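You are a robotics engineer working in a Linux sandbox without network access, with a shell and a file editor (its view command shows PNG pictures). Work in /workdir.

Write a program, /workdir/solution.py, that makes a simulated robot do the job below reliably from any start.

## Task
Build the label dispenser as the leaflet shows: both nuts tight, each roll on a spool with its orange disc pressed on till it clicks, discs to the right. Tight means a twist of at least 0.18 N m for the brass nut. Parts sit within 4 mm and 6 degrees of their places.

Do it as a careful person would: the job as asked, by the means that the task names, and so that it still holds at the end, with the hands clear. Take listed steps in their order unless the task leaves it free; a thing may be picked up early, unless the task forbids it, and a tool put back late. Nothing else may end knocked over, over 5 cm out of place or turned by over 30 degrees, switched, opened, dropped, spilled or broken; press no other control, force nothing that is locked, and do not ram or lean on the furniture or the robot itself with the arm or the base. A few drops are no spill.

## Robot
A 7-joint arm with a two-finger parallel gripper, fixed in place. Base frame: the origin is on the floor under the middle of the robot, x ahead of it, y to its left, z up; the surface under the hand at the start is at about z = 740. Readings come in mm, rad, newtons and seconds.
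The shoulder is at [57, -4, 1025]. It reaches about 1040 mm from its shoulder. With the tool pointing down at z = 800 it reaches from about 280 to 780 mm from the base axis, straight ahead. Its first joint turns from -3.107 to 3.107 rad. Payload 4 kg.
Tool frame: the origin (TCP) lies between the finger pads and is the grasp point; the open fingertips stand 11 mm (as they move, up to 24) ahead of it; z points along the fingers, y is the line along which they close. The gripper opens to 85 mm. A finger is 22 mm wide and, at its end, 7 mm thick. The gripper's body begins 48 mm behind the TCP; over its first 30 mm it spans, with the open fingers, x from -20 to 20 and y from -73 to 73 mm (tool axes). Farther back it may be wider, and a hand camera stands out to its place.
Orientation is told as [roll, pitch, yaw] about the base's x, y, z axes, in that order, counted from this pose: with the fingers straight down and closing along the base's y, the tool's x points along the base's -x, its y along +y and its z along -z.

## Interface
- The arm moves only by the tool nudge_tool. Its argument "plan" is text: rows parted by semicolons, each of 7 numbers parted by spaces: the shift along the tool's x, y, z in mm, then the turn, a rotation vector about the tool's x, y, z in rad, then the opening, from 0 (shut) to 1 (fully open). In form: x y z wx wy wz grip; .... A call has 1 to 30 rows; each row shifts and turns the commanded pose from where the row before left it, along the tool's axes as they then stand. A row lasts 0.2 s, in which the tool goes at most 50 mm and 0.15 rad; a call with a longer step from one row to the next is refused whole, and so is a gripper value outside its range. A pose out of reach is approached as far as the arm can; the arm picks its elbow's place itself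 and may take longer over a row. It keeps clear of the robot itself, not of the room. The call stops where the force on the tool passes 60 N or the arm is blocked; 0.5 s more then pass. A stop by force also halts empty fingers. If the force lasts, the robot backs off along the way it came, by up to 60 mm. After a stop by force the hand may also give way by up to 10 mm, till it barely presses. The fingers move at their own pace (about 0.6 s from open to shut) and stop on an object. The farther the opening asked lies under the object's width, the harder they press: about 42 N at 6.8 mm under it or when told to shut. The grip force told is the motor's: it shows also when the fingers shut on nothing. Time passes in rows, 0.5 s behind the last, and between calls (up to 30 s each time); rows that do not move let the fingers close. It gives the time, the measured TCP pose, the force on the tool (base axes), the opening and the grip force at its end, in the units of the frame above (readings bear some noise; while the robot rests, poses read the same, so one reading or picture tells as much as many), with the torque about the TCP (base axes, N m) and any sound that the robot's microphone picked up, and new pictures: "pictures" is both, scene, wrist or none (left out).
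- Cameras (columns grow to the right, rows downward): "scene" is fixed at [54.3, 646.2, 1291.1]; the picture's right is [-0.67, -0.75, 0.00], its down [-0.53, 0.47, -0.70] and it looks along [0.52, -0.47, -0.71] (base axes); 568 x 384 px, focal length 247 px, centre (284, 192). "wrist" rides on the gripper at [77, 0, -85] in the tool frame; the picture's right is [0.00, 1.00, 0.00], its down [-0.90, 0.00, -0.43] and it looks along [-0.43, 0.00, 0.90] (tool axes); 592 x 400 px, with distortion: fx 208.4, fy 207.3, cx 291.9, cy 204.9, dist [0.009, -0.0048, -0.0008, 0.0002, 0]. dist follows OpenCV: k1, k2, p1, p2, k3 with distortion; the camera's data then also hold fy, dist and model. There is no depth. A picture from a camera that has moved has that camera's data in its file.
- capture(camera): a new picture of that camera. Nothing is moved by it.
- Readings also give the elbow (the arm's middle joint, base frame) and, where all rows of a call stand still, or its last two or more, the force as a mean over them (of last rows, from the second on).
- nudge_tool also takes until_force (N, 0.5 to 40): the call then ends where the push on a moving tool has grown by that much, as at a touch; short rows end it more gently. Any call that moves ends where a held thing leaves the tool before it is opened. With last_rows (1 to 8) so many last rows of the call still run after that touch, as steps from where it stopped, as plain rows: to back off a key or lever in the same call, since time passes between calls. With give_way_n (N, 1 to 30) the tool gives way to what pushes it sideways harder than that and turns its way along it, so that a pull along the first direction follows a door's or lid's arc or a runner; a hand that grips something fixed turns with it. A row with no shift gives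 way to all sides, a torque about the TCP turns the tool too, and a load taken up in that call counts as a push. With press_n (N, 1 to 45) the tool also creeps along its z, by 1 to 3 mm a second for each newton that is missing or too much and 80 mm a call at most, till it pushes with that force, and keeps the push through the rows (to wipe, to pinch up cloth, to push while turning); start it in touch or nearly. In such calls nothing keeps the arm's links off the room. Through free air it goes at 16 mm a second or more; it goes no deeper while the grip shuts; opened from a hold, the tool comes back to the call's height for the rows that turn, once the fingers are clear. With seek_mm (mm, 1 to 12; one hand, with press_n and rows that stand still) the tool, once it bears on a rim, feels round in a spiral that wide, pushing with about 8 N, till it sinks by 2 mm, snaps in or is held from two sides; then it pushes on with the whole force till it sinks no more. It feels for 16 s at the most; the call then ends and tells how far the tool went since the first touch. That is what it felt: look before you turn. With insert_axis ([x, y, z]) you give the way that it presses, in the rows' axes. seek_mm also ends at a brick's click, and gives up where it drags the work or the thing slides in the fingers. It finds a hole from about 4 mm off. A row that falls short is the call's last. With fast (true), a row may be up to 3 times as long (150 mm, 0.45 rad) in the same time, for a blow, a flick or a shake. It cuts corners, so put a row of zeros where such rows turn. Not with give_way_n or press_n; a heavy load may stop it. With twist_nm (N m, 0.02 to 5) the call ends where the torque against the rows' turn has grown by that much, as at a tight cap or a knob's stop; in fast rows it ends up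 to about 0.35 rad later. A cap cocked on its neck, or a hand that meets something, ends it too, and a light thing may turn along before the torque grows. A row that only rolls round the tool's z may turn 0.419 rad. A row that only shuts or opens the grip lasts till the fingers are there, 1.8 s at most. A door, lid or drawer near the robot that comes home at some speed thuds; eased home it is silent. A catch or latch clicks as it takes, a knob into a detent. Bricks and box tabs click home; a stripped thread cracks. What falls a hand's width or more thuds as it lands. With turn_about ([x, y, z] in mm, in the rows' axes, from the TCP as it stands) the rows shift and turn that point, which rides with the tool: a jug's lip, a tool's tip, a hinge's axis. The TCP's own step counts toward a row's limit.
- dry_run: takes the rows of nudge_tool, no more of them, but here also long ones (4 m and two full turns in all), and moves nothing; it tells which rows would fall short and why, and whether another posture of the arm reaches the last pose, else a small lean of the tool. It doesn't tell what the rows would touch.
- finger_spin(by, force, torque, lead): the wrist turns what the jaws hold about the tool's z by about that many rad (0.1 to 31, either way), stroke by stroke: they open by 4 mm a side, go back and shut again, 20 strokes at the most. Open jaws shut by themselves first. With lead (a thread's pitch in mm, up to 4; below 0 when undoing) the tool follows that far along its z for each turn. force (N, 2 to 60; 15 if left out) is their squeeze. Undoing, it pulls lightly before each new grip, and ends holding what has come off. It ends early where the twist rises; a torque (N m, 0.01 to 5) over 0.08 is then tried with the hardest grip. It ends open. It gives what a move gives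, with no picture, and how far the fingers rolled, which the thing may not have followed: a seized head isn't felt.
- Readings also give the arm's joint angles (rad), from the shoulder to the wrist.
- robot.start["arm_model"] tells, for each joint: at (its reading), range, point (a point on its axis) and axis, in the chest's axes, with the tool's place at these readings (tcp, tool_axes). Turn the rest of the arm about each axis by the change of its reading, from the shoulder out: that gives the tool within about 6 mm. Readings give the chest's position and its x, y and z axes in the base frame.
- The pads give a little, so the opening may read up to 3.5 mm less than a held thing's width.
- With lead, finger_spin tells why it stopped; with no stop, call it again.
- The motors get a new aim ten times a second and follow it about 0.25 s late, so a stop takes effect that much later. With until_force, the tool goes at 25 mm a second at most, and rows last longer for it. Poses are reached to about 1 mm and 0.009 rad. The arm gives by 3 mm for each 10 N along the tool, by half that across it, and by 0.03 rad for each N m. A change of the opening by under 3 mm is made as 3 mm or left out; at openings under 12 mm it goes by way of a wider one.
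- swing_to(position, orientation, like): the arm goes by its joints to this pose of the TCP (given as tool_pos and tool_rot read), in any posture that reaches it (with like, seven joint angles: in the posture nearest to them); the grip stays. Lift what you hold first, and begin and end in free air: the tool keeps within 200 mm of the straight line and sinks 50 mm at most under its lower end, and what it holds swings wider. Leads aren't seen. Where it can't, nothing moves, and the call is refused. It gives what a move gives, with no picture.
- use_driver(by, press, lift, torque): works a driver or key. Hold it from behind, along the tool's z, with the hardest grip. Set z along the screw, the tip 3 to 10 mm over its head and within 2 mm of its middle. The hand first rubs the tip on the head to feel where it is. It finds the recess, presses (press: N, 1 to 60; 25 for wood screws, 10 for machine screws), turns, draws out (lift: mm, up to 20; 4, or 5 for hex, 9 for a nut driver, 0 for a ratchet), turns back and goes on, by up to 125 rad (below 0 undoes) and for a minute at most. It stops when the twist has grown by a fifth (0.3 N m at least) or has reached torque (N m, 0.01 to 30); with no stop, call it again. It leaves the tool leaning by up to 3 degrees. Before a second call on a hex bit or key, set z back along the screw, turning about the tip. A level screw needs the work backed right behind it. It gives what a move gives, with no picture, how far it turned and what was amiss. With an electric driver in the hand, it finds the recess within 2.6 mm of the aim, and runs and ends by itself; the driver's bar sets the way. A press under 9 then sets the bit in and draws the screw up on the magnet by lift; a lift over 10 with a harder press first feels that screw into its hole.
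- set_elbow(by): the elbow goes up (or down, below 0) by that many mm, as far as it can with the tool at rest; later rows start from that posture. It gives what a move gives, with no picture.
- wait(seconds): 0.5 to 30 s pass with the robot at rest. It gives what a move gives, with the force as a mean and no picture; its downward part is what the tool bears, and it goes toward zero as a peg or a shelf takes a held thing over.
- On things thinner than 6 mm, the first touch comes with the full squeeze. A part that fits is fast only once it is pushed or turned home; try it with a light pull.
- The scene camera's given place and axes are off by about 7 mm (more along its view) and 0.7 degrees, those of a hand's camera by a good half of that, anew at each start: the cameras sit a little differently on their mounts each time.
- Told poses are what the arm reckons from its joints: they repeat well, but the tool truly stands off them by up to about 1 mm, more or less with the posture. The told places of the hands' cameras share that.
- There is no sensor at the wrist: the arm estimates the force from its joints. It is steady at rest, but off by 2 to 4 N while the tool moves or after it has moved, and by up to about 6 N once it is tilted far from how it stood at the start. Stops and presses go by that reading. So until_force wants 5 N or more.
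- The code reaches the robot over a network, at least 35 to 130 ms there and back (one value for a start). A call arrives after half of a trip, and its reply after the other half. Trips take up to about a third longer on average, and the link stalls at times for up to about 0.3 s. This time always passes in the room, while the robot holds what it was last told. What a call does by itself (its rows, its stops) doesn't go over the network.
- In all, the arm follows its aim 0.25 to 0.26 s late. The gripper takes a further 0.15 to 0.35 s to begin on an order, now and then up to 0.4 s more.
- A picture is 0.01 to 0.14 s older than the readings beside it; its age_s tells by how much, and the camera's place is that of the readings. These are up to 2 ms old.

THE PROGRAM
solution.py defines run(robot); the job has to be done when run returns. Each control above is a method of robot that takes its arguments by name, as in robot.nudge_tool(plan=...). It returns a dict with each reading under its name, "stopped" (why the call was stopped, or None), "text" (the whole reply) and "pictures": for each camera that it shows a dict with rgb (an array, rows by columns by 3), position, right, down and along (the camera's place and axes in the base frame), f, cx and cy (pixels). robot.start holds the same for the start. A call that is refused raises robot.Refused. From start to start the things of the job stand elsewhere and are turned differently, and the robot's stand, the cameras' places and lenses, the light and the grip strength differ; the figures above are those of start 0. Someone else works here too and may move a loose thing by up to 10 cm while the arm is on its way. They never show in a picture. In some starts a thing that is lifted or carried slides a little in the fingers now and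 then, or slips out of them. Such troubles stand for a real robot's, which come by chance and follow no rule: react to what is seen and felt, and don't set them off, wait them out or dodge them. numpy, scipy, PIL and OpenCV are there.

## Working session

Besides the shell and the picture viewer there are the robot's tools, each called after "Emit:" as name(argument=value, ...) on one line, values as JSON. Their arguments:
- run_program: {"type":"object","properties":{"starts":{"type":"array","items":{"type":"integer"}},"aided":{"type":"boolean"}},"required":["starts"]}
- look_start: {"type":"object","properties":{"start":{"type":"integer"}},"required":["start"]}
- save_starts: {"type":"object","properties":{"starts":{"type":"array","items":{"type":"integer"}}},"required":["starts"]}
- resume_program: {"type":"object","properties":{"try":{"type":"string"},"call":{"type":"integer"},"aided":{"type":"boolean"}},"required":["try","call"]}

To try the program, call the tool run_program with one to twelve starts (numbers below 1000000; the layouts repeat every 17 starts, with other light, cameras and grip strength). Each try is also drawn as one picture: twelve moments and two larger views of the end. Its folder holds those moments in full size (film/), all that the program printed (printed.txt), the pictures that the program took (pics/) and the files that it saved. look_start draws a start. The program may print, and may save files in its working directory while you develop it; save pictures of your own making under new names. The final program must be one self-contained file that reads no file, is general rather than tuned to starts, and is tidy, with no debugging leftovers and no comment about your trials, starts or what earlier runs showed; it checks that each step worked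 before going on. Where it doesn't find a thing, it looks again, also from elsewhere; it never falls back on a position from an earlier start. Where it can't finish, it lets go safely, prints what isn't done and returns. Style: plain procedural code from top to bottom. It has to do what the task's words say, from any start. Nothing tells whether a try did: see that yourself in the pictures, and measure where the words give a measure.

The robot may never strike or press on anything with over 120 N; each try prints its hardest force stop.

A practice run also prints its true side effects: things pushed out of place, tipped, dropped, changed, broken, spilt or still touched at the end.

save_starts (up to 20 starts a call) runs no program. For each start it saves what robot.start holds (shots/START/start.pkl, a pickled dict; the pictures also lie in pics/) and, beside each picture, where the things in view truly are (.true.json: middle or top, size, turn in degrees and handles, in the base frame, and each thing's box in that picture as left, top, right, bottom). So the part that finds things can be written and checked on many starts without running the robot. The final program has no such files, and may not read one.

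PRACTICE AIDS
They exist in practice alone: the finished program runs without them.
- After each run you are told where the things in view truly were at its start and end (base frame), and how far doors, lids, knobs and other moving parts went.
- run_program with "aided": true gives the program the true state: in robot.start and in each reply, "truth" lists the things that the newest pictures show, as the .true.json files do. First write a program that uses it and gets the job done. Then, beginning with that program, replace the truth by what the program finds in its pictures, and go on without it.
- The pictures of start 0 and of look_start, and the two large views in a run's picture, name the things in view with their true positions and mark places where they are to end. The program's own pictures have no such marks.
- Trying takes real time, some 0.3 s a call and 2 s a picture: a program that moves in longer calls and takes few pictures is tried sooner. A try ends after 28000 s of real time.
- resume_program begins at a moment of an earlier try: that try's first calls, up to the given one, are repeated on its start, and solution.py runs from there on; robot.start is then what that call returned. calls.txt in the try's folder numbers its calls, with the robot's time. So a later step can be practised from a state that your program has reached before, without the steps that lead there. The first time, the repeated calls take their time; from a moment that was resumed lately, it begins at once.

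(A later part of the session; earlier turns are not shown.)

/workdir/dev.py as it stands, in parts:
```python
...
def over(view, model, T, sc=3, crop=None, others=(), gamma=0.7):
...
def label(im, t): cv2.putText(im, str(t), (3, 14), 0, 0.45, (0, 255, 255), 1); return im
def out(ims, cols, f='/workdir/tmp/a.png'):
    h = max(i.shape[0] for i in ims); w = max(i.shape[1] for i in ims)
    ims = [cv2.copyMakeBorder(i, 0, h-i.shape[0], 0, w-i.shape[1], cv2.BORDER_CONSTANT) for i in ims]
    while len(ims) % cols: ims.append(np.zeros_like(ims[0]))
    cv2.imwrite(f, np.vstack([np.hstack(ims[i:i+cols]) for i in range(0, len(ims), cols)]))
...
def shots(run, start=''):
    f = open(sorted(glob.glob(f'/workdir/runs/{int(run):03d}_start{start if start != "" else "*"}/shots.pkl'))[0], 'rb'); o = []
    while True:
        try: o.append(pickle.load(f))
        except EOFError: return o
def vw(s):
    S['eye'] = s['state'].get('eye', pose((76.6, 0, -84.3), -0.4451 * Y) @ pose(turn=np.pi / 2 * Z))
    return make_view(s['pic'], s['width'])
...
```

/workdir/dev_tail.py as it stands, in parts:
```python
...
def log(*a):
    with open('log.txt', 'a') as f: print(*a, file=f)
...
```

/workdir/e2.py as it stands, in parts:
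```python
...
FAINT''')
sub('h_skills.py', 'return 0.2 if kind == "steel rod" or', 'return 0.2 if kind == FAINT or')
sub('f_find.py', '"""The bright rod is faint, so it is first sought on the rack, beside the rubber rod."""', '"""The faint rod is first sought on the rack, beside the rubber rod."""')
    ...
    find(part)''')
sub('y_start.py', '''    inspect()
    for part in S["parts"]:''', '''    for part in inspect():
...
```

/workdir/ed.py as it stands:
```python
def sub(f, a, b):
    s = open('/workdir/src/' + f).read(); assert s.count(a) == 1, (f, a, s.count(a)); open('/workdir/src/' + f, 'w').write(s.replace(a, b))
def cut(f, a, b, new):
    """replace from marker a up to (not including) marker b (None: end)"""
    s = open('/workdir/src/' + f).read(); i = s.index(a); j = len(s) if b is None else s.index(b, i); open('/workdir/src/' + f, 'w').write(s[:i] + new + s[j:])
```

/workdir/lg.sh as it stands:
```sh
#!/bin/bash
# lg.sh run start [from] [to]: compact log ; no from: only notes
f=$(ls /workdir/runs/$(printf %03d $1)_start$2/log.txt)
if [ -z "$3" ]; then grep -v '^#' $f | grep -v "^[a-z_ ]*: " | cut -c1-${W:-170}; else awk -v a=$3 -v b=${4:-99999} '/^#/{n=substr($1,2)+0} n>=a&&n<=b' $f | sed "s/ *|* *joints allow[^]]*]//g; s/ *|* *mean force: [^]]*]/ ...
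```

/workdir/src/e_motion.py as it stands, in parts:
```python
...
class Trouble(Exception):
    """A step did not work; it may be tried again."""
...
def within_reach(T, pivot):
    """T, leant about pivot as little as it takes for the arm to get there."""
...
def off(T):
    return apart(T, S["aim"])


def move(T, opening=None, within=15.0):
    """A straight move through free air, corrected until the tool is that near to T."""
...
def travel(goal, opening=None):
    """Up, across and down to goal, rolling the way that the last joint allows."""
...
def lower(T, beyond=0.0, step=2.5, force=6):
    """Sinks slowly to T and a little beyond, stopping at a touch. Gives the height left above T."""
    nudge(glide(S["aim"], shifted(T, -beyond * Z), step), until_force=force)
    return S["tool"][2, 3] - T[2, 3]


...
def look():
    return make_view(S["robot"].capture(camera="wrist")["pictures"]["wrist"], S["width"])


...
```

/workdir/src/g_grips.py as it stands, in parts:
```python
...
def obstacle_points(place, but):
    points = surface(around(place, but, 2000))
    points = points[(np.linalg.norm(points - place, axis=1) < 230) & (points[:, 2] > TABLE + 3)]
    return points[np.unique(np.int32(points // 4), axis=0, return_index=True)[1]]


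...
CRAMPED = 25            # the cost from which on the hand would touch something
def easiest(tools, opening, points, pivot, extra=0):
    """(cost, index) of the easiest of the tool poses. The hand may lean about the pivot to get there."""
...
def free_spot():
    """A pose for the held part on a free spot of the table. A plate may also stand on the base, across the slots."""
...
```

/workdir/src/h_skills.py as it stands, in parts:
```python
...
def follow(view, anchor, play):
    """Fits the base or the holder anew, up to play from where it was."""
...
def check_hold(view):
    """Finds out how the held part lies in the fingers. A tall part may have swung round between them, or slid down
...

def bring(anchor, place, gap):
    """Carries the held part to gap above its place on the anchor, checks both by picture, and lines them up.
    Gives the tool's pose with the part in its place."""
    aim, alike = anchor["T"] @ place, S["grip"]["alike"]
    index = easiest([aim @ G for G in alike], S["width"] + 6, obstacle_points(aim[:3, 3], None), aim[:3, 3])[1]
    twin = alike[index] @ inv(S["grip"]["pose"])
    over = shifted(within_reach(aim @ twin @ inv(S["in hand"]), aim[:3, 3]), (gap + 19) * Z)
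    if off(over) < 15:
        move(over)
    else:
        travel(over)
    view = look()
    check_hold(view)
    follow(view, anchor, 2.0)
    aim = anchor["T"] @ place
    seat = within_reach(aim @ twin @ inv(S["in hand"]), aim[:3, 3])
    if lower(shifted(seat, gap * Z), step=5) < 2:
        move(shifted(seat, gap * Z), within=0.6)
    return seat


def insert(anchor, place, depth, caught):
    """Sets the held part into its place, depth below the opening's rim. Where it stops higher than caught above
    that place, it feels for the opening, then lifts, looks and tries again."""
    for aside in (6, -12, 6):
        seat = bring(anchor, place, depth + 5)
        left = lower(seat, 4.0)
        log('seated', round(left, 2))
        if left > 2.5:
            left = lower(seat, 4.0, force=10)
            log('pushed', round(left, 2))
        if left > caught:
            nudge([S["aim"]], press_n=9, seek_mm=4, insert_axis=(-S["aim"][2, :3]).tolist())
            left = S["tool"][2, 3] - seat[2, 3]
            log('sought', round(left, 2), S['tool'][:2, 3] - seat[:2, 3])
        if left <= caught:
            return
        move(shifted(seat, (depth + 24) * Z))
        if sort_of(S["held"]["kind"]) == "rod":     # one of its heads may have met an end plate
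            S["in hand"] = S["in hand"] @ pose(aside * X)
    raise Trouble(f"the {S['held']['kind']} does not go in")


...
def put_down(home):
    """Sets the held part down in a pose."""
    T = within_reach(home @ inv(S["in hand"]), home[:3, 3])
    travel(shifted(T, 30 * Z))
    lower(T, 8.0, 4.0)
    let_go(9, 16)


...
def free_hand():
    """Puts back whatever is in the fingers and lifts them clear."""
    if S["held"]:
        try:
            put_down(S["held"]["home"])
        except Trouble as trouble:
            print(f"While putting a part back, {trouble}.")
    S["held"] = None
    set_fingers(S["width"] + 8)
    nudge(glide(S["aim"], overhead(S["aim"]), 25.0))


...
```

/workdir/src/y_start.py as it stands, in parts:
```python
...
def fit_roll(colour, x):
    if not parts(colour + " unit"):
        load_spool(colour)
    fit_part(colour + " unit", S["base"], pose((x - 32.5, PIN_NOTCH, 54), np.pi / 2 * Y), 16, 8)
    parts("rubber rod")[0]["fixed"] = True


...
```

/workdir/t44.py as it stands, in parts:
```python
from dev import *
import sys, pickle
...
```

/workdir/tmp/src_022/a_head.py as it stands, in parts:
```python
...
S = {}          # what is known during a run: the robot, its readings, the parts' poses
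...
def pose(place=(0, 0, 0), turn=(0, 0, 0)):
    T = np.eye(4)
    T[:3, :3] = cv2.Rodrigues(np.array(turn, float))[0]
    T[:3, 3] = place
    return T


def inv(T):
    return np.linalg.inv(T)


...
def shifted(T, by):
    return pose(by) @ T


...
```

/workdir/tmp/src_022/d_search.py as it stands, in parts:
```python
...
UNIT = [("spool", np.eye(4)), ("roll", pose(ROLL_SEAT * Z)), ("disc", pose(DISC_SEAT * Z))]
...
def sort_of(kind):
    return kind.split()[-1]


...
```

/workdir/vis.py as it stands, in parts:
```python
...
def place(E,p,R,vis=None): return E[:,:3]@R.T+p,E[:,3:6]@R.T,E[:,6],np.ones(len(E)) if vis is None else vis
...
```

```bash
cd /workdir && cp -r src tmp/src_024 && cat > tmp/e.py <<'EOF'
from ed import *
sub('y_start.py', 'np.pi / 2 * Y), 16, 8)', 'np.pi / 2 * Y), 41, 8)')
sub('h_skills.py', '''    that place, it feels for the opening, then lifts, looks and tries again."""
    for aside in (6, -12, 6):
        seat = bring(anchor, place, depth + 5)
        left = lower(seat, 4.0)
        log('seated', round(left, 2))
        if left > 2.5:
            left = lower(seat, 4.0, force=10)
            log('pushed', round(left, 2))
        if left > caught:
''', '''    that place, it feels for the opening, then lifts, looks and tries again."""
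    kind = S["held"]["kind"]
    for aside in (6, -12, 6):
        seat = bring(anchor, place, depth + 5)
        left = lower(seat, 4.0)
        log('seated', round(left, 2))
        frail = sort_of(kind) == "unit" and left > 18       # its disc may rest on a plate, and would come off
        if left > 2.5:
            left = lower(seat, 4.0, force=6 if frail else 10)
            log('pushed', round(left, 2))
        if left > caught and not (frail and left > 18):
''')
sub('h_skills.py', '''        if sort_of(S["held"]["kind"]) == "rod":     # one of its heads may have met an end plate
            S["in hand"] = S["in hand"] @ pose(aside * X)
    raise Trouble(f"the {S['held']['kind']} does not go in")''', '''        if sort_of(kind) == "rod":                          # one of its heads may have met an end plate
            S["in hand"] = S["in hand"] @ pose(aside * X)
    raise Trouble(f"the {kind} does not go in")''')
sub('h_skills.py', '''    """Puts back whatever is in the fingers and lifts them clear."""
    if S["held"]:
        try:
            put_down(S["held"]["home"])
''', '''    """Puts whatever is in the fingers back, or on a free spot if the hand has no room there, and lifts them clear."""
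    if S["held"]:
        home = S["held"]["home"]
        cost = easiest([shifted(home, 8 * Z) @ inv(S["in hand"])], S["width"] + 8,
                       obstacle_points(home[:3, 3], None), home[:3, 3])[0]
        log('put back', round(cost, 1))
        try:
            put_down(home if cost < CRAMPED else free_spot())
''')
EOF
PYTHONPATH=. python tmp/e.py && ./mk.sh && cat dev_tail.py drop_tail.py
```

```text
1885 solution.py


# ---------------------------------------------------------------- development only
import pickle as _pickle, time as _time
np.set_printoptions(suppress=True, precision=2, linewidth=200)
_shots = []
_STD = ['stopped', 'text', 'clock', 'tool_pos', 'tool_rot', 'force', 'wrist_torque', 'gripper_width', 'grasp_force', 'joint angles', 'elbow', 'chest position', 'chest axes', 'pictures', 'truth', 'mean force', "joints allow a turn about the tool's z of"]
def log(*a):
    with open('log.txt', 'a') as f: print(*a, file=f)
def xyz(T): return np.r_[T[:3, 3], np.degrees(heading(T[:3, 0]))]
class _Spy:
    def __init__(self, robot): self.r = robot; _pickle.dump(robot.start, open('start.pkl', 'wb')); self.start = robot.start; self.Refused = robot.Refused; self.n = 0; self.k = -1
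    def __getattr__(self, name):
        def call(**kw):
            import traceback
            where = '>'.join(f.name for f in traceback.extract_stack()[:-1] if f.name in globals() and f.name not in ('run', '_run', 'nudge', 'call'))
            self.n += 1
            try: r = getattr(self.r, name)(**kw)
            except Exception as e:
                log('#%d' % self.n, where, name, 'REFUSED', e); raise
            extra = [l for l in r['text'].split('\n') if l.split(':')[0] not in _STD and 'pics/' not in l and l.strip()]
            if name == 'capture':
                _shots.append(dict(name=where, n=self.n, pic=r['pictures'][kw['camera']], width=S.get('width') if kw['camera'] == 'wrist' else None, truth=r.get('truth'), state=_state()))
                with open('shots.pkl', 'ab') as f: _pickle.dump(_shots.pop(), f)
                self.k += 1; S['truth'] = r.get('truth')
                log('#%d' % self.n, where, 'PIC', self.k)
            else:
                opts = {k: v for k, v in kw.items() if k != 'plan'}
                rows = kw['plan'].count(';') + 1 if 'plan' in kw else name
                log('#%d' % self.n, where, rows, opts or '', 't%.0f' % r.get('clock', 0), r.get('tool_pos'), 'F', r.get('force'), 'M', r.get('wrist_torque'), 'w', r.get('gripper_width'), r.get('grasp_force'), 'q', np.round(r.get('joint angles', 0), 1), r['stopped'] or '' if not extra else '', ' | '.join(extra))
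            return r
        return call
def _state():
    import copy
    return copy.deepcopy({k: v for k, v in S.items() if k not in ('robot', 'reply', 'views', 'truth', 'relief', 'close relief', 'table', 'ground', 'load')})
_run = run
def run(robot):
    t = _time.time()
    _run(_Spy(robot))
    log('real', round(_time.time() - t), 'cpu', round(_time.process_time()))
def keep(name):
    _pickle.dump(_state(), open(name + '.pkl', 'wb')); log('KEPT', name, 'after call', S['robot'].n)
def restore(robot, path):
    S.update(_pickle.load(open(path, 'rb'))); S['robot'] = robot
    note(robot.start if 'tool_pos' in robot.start else robot.wait(seconds=0.5))
def tr(name):
    name = {'unit': 'roll'}.get(sort_of(name), sort_of(name))
    t = S.get('truth') or []
    if t: log('TRUTH', [(*[int(c) for c in x['centre']], int(x['yaw']), x['tilt']) for x in t if name in x['name']])
# ---------------------------------------------------------------- development only: forced drops
import os as _os, sys as _sys
_start = int(_os.getcwd().split('start')[-1]); _dice = np.random.default_rng(_start)
_mode = 'AB'[(_start // 17) % 2]
_plan = {'A': dict(plate=2, bar=1, nut=2, rod=2), 'B': dict(spool=1, roll=3, disc=3, unit=3)}[_mode]
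_nudge = nudge
def nudge(poses, opening=None, **options):
    part = S['held']
    if part and _sys._getframe(1).f_code.co_name == 'travel' and _sys._getframe(2).f_code.co_name == 'bring' and not part.get('dropped') and _plan.get(sort_of(part['kind']), 0) > 0:
        _plan[sort_of(part['kind'])] -= 1; part['dropped'] = True
        k = int(_dice.integers(2, len(poses) + 1)); S['held'] = None
        _nudge(poses[:k + 1], [0] * (len(poses[:k + 1]) - 2) + [min(S['width'] + 14, 85)] * 2)
        part['T'] = S['tool'] @ S['in hand']
        log('FORCED DROP', part['kind'], k, 'of', len(poses), 'base frame', apply(inv(S['base']['T']), middle_of(part['kind'], part['T'])).round(), 'low', round(points_of(part['kind'], part['T'])[:, 2].min() - TABLE))
        raise Trouble(f"the {part['kind']} slipped out of the fingers")
    return _nudge(poses, opening, **options)
MISHAPS = 22
if _mode == 'A': STEPS[4:] = []
else:
    def _skip():
        for nut in parts('nut'): nut['fixed'] = True
        parts('bar')[0]['fixed'] = True
    STEPS[2] = ('no nuts', _skip)
```

```bash
cd /workdir && cat > tmp/e.py <<'EOF'
from ed import *
sub('h_skills.py', '''    kind = S["held"]["kind"]
    for aside in (6, -12, 6):''', '''    kind = S["held"]["kind"]
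    firm = 18 if sort_of(kind) == "unit" else np.inf    # higher up its disc rests on a plate, and a push would pop it
    for aside in (6, -12, 6):''')
sub('h_skills.py', '''        frail = sort_of(kind) == "unit" and left > 18       # its disc may rest on a plate, and would come off
''', '')
sub('h_skills.py', 'force=6 if frail else 10', 'force=10 if left < firm else 6')
sub('h_skills.py', 'if left > caught and not (frail and left > 18):', 'if caught < left < firm:')
sub('h_skills.py', '"rod":                          # one', '"rod":                      # one')
EOF
PYTHONPATH=. python tmp/e.py && ./mk.sh
for f in runs/0[12]*/log.txt; do grep -v '^#' $f | awk -v f=$f '/^take /{k=$3} /^(seated|pushed|sought)/&&k=="unit"&&$2>12{print f, $0}'; done | head -40
```

```text
1885 solution.py
runs/021_start35/log.txt seated 40.19
runs/021_start35/log.txt pushed 40.29
runs/021_start35/log.txt sought 38.39 [3.85 1.72]
runs/021_start35/log.txt seated 40.05
runs/021_start35/log.txt pushed 39.75
runs/021_start35/log.txt sought 38.25 [ 1.96 -0.11]
runs/021_start35/log.txt seated 39.67
runs/021_start35/log.txt pushed 39.57
runs/021_start35/log.txt sought 38.77 [ 0.55 -6.14]
runs/024_start116/log.txt seated 36.46
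runs/024_start116/log.txt pushed 36.46
runs/024_start116/log.txt sought 20.26 [-3.35  9.97]
runs/024_start116/log.txt seated 35.68
runs/024_start116/log.txt pushed 35.38
runs/024_start116/log.txt sought 32.78 [ 8.5  -3.45]
runs/024_start116/log.txt seated 36.13
runs/024_start116/log.txt pushed 36.13
runs/024_start116/log.txt sought 36.13 [ 1.86 -4.83]
```

```bash
cd /workdir && ./lg.sh 21 35 | grep -n -B14 -A22 "seated 40.19" | cut -c1-200; cat dev.py | head -70
```

```text
215-width 57.6
216-   in hand disc [ 1.22 -0.58  0.  ] 0.55 | [ 2.48 -0.26 -1.52] 0.3 0.68 px 0.9
217-follow holder [0.3  0.36 0.   0.18] 0.7
218-seated 0.2
219-follow holder [-0.24 -0.28  0.   -0.49] 0.51
220-confirm disc [ 0.17 -1.2   1.75] 0.89 | [ 0.38 -1.2   1.9 ] [ 0.15 -0.66 -1.72] 0.87
221-touch 1.9164502463111148
222-press 30 0.5164502463111376 True
223-take red unit [576.34 125.66 747.3   41.99] cost 5.1 w 51.6 tilt 66
224-again red unit [0.12 0.33 0.   0.  ] 0.55
225-again red unit [ 0.3  -0.14  0.    0.  ] 0.52
226-width 50.9
227-   in hand red unit [-1.97 -0.22 -0.9 ] 0.46 | [-11.73  -0.05   4.64] -0.4 0.44 px 9.7
228-follow base [ 0.68 -1.14  0.   -0.09] 0.72
229:seated 40.19
230-pushed 40.29
231-sought 38.39 [3.85 1.72]
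232-   in hand red unit [-0.74  0.01  0.49] 0.38 | [-9.63  0.18  5.47] -0.3 0.5 px 9.0
233-follow base [0.05 0.39 0.   0.21] 0.62
234-seated 40.05
235-pushed 39.75
236-sought 38.25 [ 1.96 -0.11]
237-   in hand red unit [ 0.93 -0.03 -0.67] 0.41 | [-5.31  0.26  5.28] -6.4 0.47 px 6.2
238-follow base [ 0.01  0.14  0.   -0.04] 0.66
239-seated 39.67
240-pushed 39.57
241-sought 38.77 [ 0.55 -6.14]
242-TROUBLE the red unit does not go in
243-again base [-0.49  0.18  0.    0.01] 0.51
244-again holder [ 4.98  1.77  0.   -0.22] 0.15
245-better 0.55 [656.63 175.99 740.    49.79]
246-  check steel rod 0.31 [-0.5  -2.38  0.   -0.23] False
247-  check red unit 0.1 [1.54 1.49 0.   0.  ] True
248-locate red unit 0.2 [-4.61 -6.68 -9.94] 10
249-   hint 0.6 [580.16 120.51 785.78] 17
250-   hint 0.59 [580.16 120.53 785.75] 17
251-   hint 0.59 [580.14 120.52 785.79] 17
import glob, pickle, os
for _f in sorted(glob.glob('/workdir/src/[a-y]_*.py')): exec(compile(open(_f).read(), _f, 'exec'))
np.set_printoptions(suppress=True, precision=2, linewidth=170)
def load(run): return pickle.load(open(glob.glob(f'/workdir/runs/{run}*/shots.pkl')[0], 'rb'))
def over(view, model, T, sc=3, crop=None, others=(), gamma=0.7):
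    im = cv2.resize((255*(view['rgb'][:, :, ::-1]/255.)**gamma).astype('uint8'), None, fx=sc, fy=sc, interpolation=cv2.INTER_CUBIC)
    e = outline(placed(model, T), camera(view)[:3, 3], others); a = project(view, e[:, :3]); fr = sample(view['free'], a) > 0.9 if len(a) else []
    b = project(view, e[:, :3] + e[:, 3:]*0.3) - a; b /= np.linalg.norm(b, axis=1, keepdims=True) + 1e-9; a = (a + 0.5)*sc - 0.5
    for q, t, f in zip(a, b, fr):
        if abs(q).max() < 5000: cv2.line(im, tuple(np.int32(np.round((q - t*1.5)*16))), tuple(np.int32(np.round((q + t*1.5)*16))), (0, 0, 255) if f else (255, 0, 0), 1, cv2.LINE_AA, 4)
    if crop and len(a):
        w, h = crop if isinstance(crop, tuple) else (crop, crop); half = np.array([w, h])//2
        c = np.clip(np.median(a, 0).astype(int), half, np.array(im.shape[1::-1]) - half); im = im[c[1]-half[1]:c[1]+half[1], c[0]-half[0]:c[0]+half[0]]
    return im.copy()
def label(im, t): cv2.putText(im, str(t), (3, 14), 0, 0.45, (0, 255, 255), 1); return im
def out(ims, cols, f='/workdir/tmp/a.png'):
    h = max(i.shape[0] for i in ims); w = max(i.shape[1] for i in ims)
    ims = [cv2.copyMakeBorder(i, 0, h-i.shape[0], 0, w-i.shape[1], cv2.BORDER_CONSTANT) for i in ims]
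    while len(ims) % cols: ims.append(np.zeros_like(ims[0]))
    cv2.imwrite(f, np.vstack([np.hstack(ims[i:i+cols]) for i in range(0, len(ims), cols)]))
def one(name): return [(name, np.eye(4))]
def at(x, y, z, yaw=0): return pose((x, y, z), np.radians(yaw)*Z)
def xyz(T): return np.r_[T[:3, 3], np.degrees(heading(T[:3, 0]))]
def tune(name, make, P, cases, steps=(0.8, 0.4, 0.2, 0.1), spread=(1, 1, 0, 0, 0, 0)):
    """cases: [views, T, others]"""
    P = dict(P)
    def score(P):
        SHAPES[name] = make(**P); tot = 0; n = 0
        for views, T, others in cases:
            for v in views:
                s = scan(v, one(name), T, 3, others)
                if s: tot += (s['strength']*np.exp(-0.5*(s['offset']/0.6)**2)).max(1).sum(); n += len(s['at'])
        return tot/n
    for st in steps:
        SHAPES[name] = make(**P)
        for c in cases: c[1], q = fit(c[0], one(name), c[1], spread, others=c[2], reach=4)
        best = score(P)
        for rep in range(2):
            for k in P:
                for d in (st, -st):
                    while True:
                        Q = dict(P); Q[k] = round(Q[k] + d, 2); s = score(Q)
                        if s > best: best, P = s, Q
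                        else: break
    SHAPES[name] = make(**P); print(name, round(best, 3), P, [xyz(c[1]) for c in cases]); return P
import json, time
def truth(s): return json.load(open(f'/workdir/shots/{s % 17}/pics/000_scene.true.json'))['things']
def shots(run, start=''):
    f = open(sorted(glob.glob(f'/workdir/runs/{int(run):03d}_start{start if start != "" else "*"}/shots.pkl'))[0], 'rb'); o = []
    while True:
        try: o.append(pickle.load(f))
        except EOFError: return o
def vw(s):
    S['eye'] = s['state'].get('eye', pose((76.6, 0, -84.3), -0.4451 * Y) @ pose(turn=np.pi / 2 * Z))
    return make_view(s['pic'], s['width'])
log = print
def plain(s, sc=1.0, t=''):
    return label(cv2.resize((255*(s['pic']['rgb'][:, :, ::-1]/255.)**0.75).astype('uint8'), None, fx=sc, fy=sc, interpolation=cv2.INTER_AREA if sc < 1 else cv2.INTER_CUBIC), t)
def pics(run, start):
    """the wrist pictures of a try without logs"""
    o = []
    for f in sorted(glob.glob(f'/workdir/runs/{int(run):03d}_start{start}/pics/*_wrist.png'), key=lambda f: int(os.path.basename(f).split('_')[0])):
        p = json.load(open(f[:-4] + '.json')); p['rgb'] = cv2.imread(f)[:, :, ::-1].copy(); o.append(dict(pic=p, width=85.0, state={}, name=os.path.basename(f)))
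    return o
def resurvey(run, start, extra=True, verbose=True):
    P = pics(run, start)
    S.clear(); S.update(mount=np.eye(4), held=None, parts=[], shoulder=np.array([57., -4, 1025]))
    views = [vw(p) for p in P[1:9]]
    b = [x for x in truth(start) if 'base' in x['name']][0]
    B = base_in(views[0], np.array(b['centre'], float), 120)
```

```bash
cd /workdir && cat > t45.py <<'EOF'
from dev import *
ims=[]
for run,start,kind in ((21,35,'red unit'),(24,116,'blue unit')):
    sh=[s for s in shots(run,start) if s['name'].endswith('bring>look') and s['state']['held'] and s['state']['held']['kind']==kind]
    for s in sh[:2]:
        S.update(s['state']); v=vw(s); S['tool']=v['tool']
        old=v['tool']@S['in hand']
        import copy
        map_relief=lambda:None
        try: check_hold(v)
        except Trouble as e: print(e)
        ims.append(label(over(v,UNIT,old,1.3,(400,360)),f'{run} before'))
        ims.append(label(over(v,UNIT,S['held']['T'],1.3,(400,360)),f'{run} after'))
out(ims,4)
EOF
sed -i 's/^from dev import \*/exec(open("dev.py").read())/' t45.py; python t45.py
```

```text
   in hand red unit [-1.72 -0.27 -1.05] 0.44 | [-14.22  -0.15   9.96] -18.8 0.58 px 12.7
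SLID
   in hand red unit [-2.78  0.1   1.54] 0.42 | [-11.01   0.06   7.72] -6.2 0.5 px 7.7
   in hand blue unit [-0.75 -0.23 -2.37] 0.32 | [-13.82   0.1    5.45] -22.7 0.67 px 14.7
SLID
   in hand blue unit [-1.52 -0.18 -3.12] 0.22 | [ 5.7  -0.44 -3.5 ] -19.1 0.47 px 15.9
SLID
```

View /workdir/tmp/a.png

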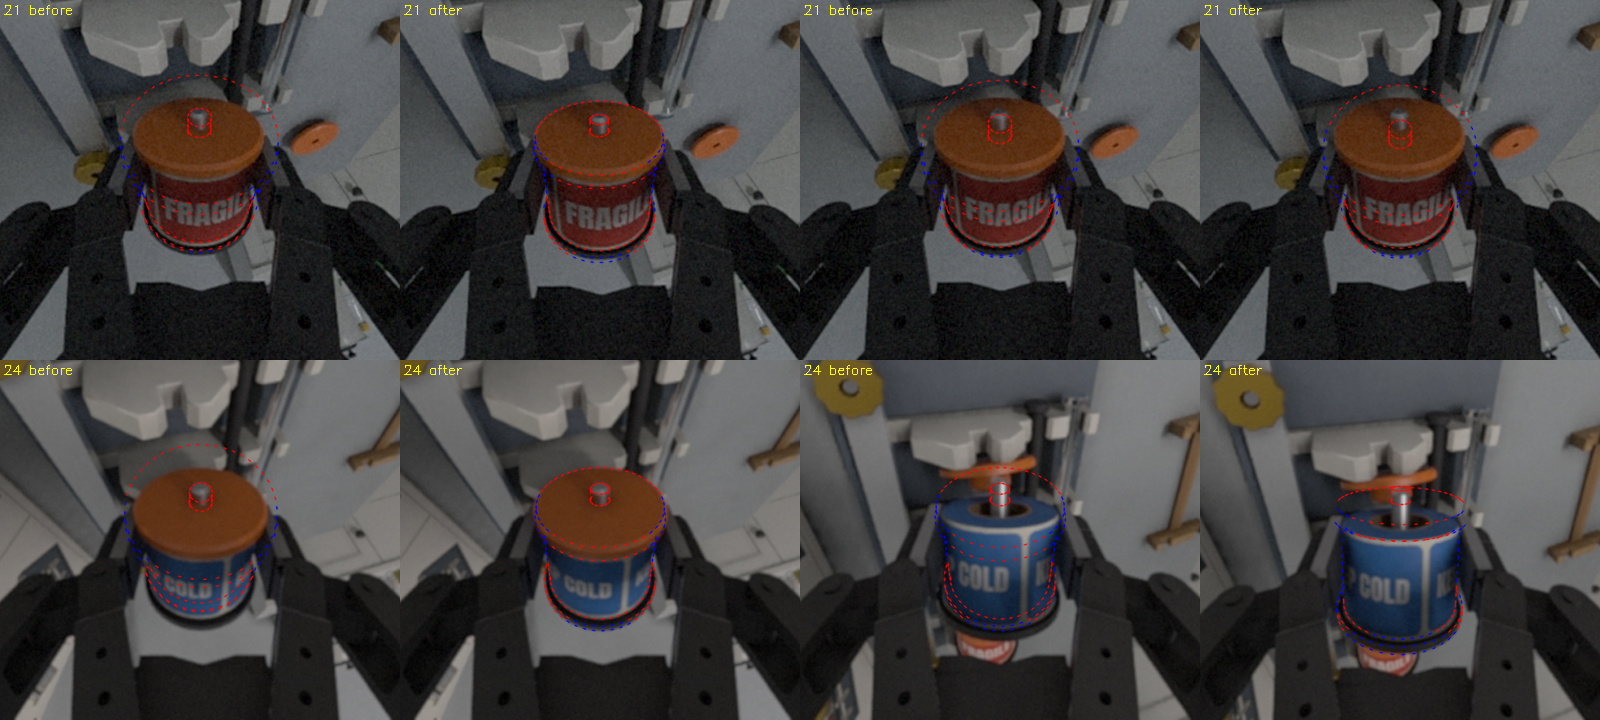

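```bash
cd /workdir && cat > tmp/e.py <<'EOF'
from ed import *
cut('h_skills.py', 'def bring(', 'def insert(', '''def bring(anchor, place, gap):
    """Carries the held part to gap above its place on the anchor, checks both by picture, and lines them up.
    Gives the tool's pose with the part in its place."""
    aim = anchor["T"] @ place
    twins = [place @ G @ inv(S["grip"]["pose"]) for G in S["grip"]["alike"]]
    tools = [anchor["T"] @ twin @ inv(S["in hand"]) for twin in twins]
    index = easiest(tools, S["width"] + 6, obstacle_points(aim[:3, 3], None), aim[:3, 3])[1]
    over = shifted(within_reach(tools[index], aim[:3, 3]), (gap + 19) * Z)
    for _ in range(3):
        if off(over) < 15:
            move(over)
        else:
            travel(over)
        view = look()
        check_hold(view)
        follow(view, anchor, 2.0)
        seat = within_reach(anchor["T"] @ twins[index] @ inv(S["in hand"]), aim[:3, 3])
        over = shifted(seat, (gap + 19) * Z)
        if off(over) < 9:
            break
        log('ANOTHER LOOK', round(off(over)))
    if lower(shifted(seat, gap * Z), step=5) < 2:
        move(shifted(seat, gap * Z), within=0.6)
    return seat


''')
EOF
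PYTHONPATH=. python tmp/e.py && ./mk.sh
```

```text
1890 solution.py
```

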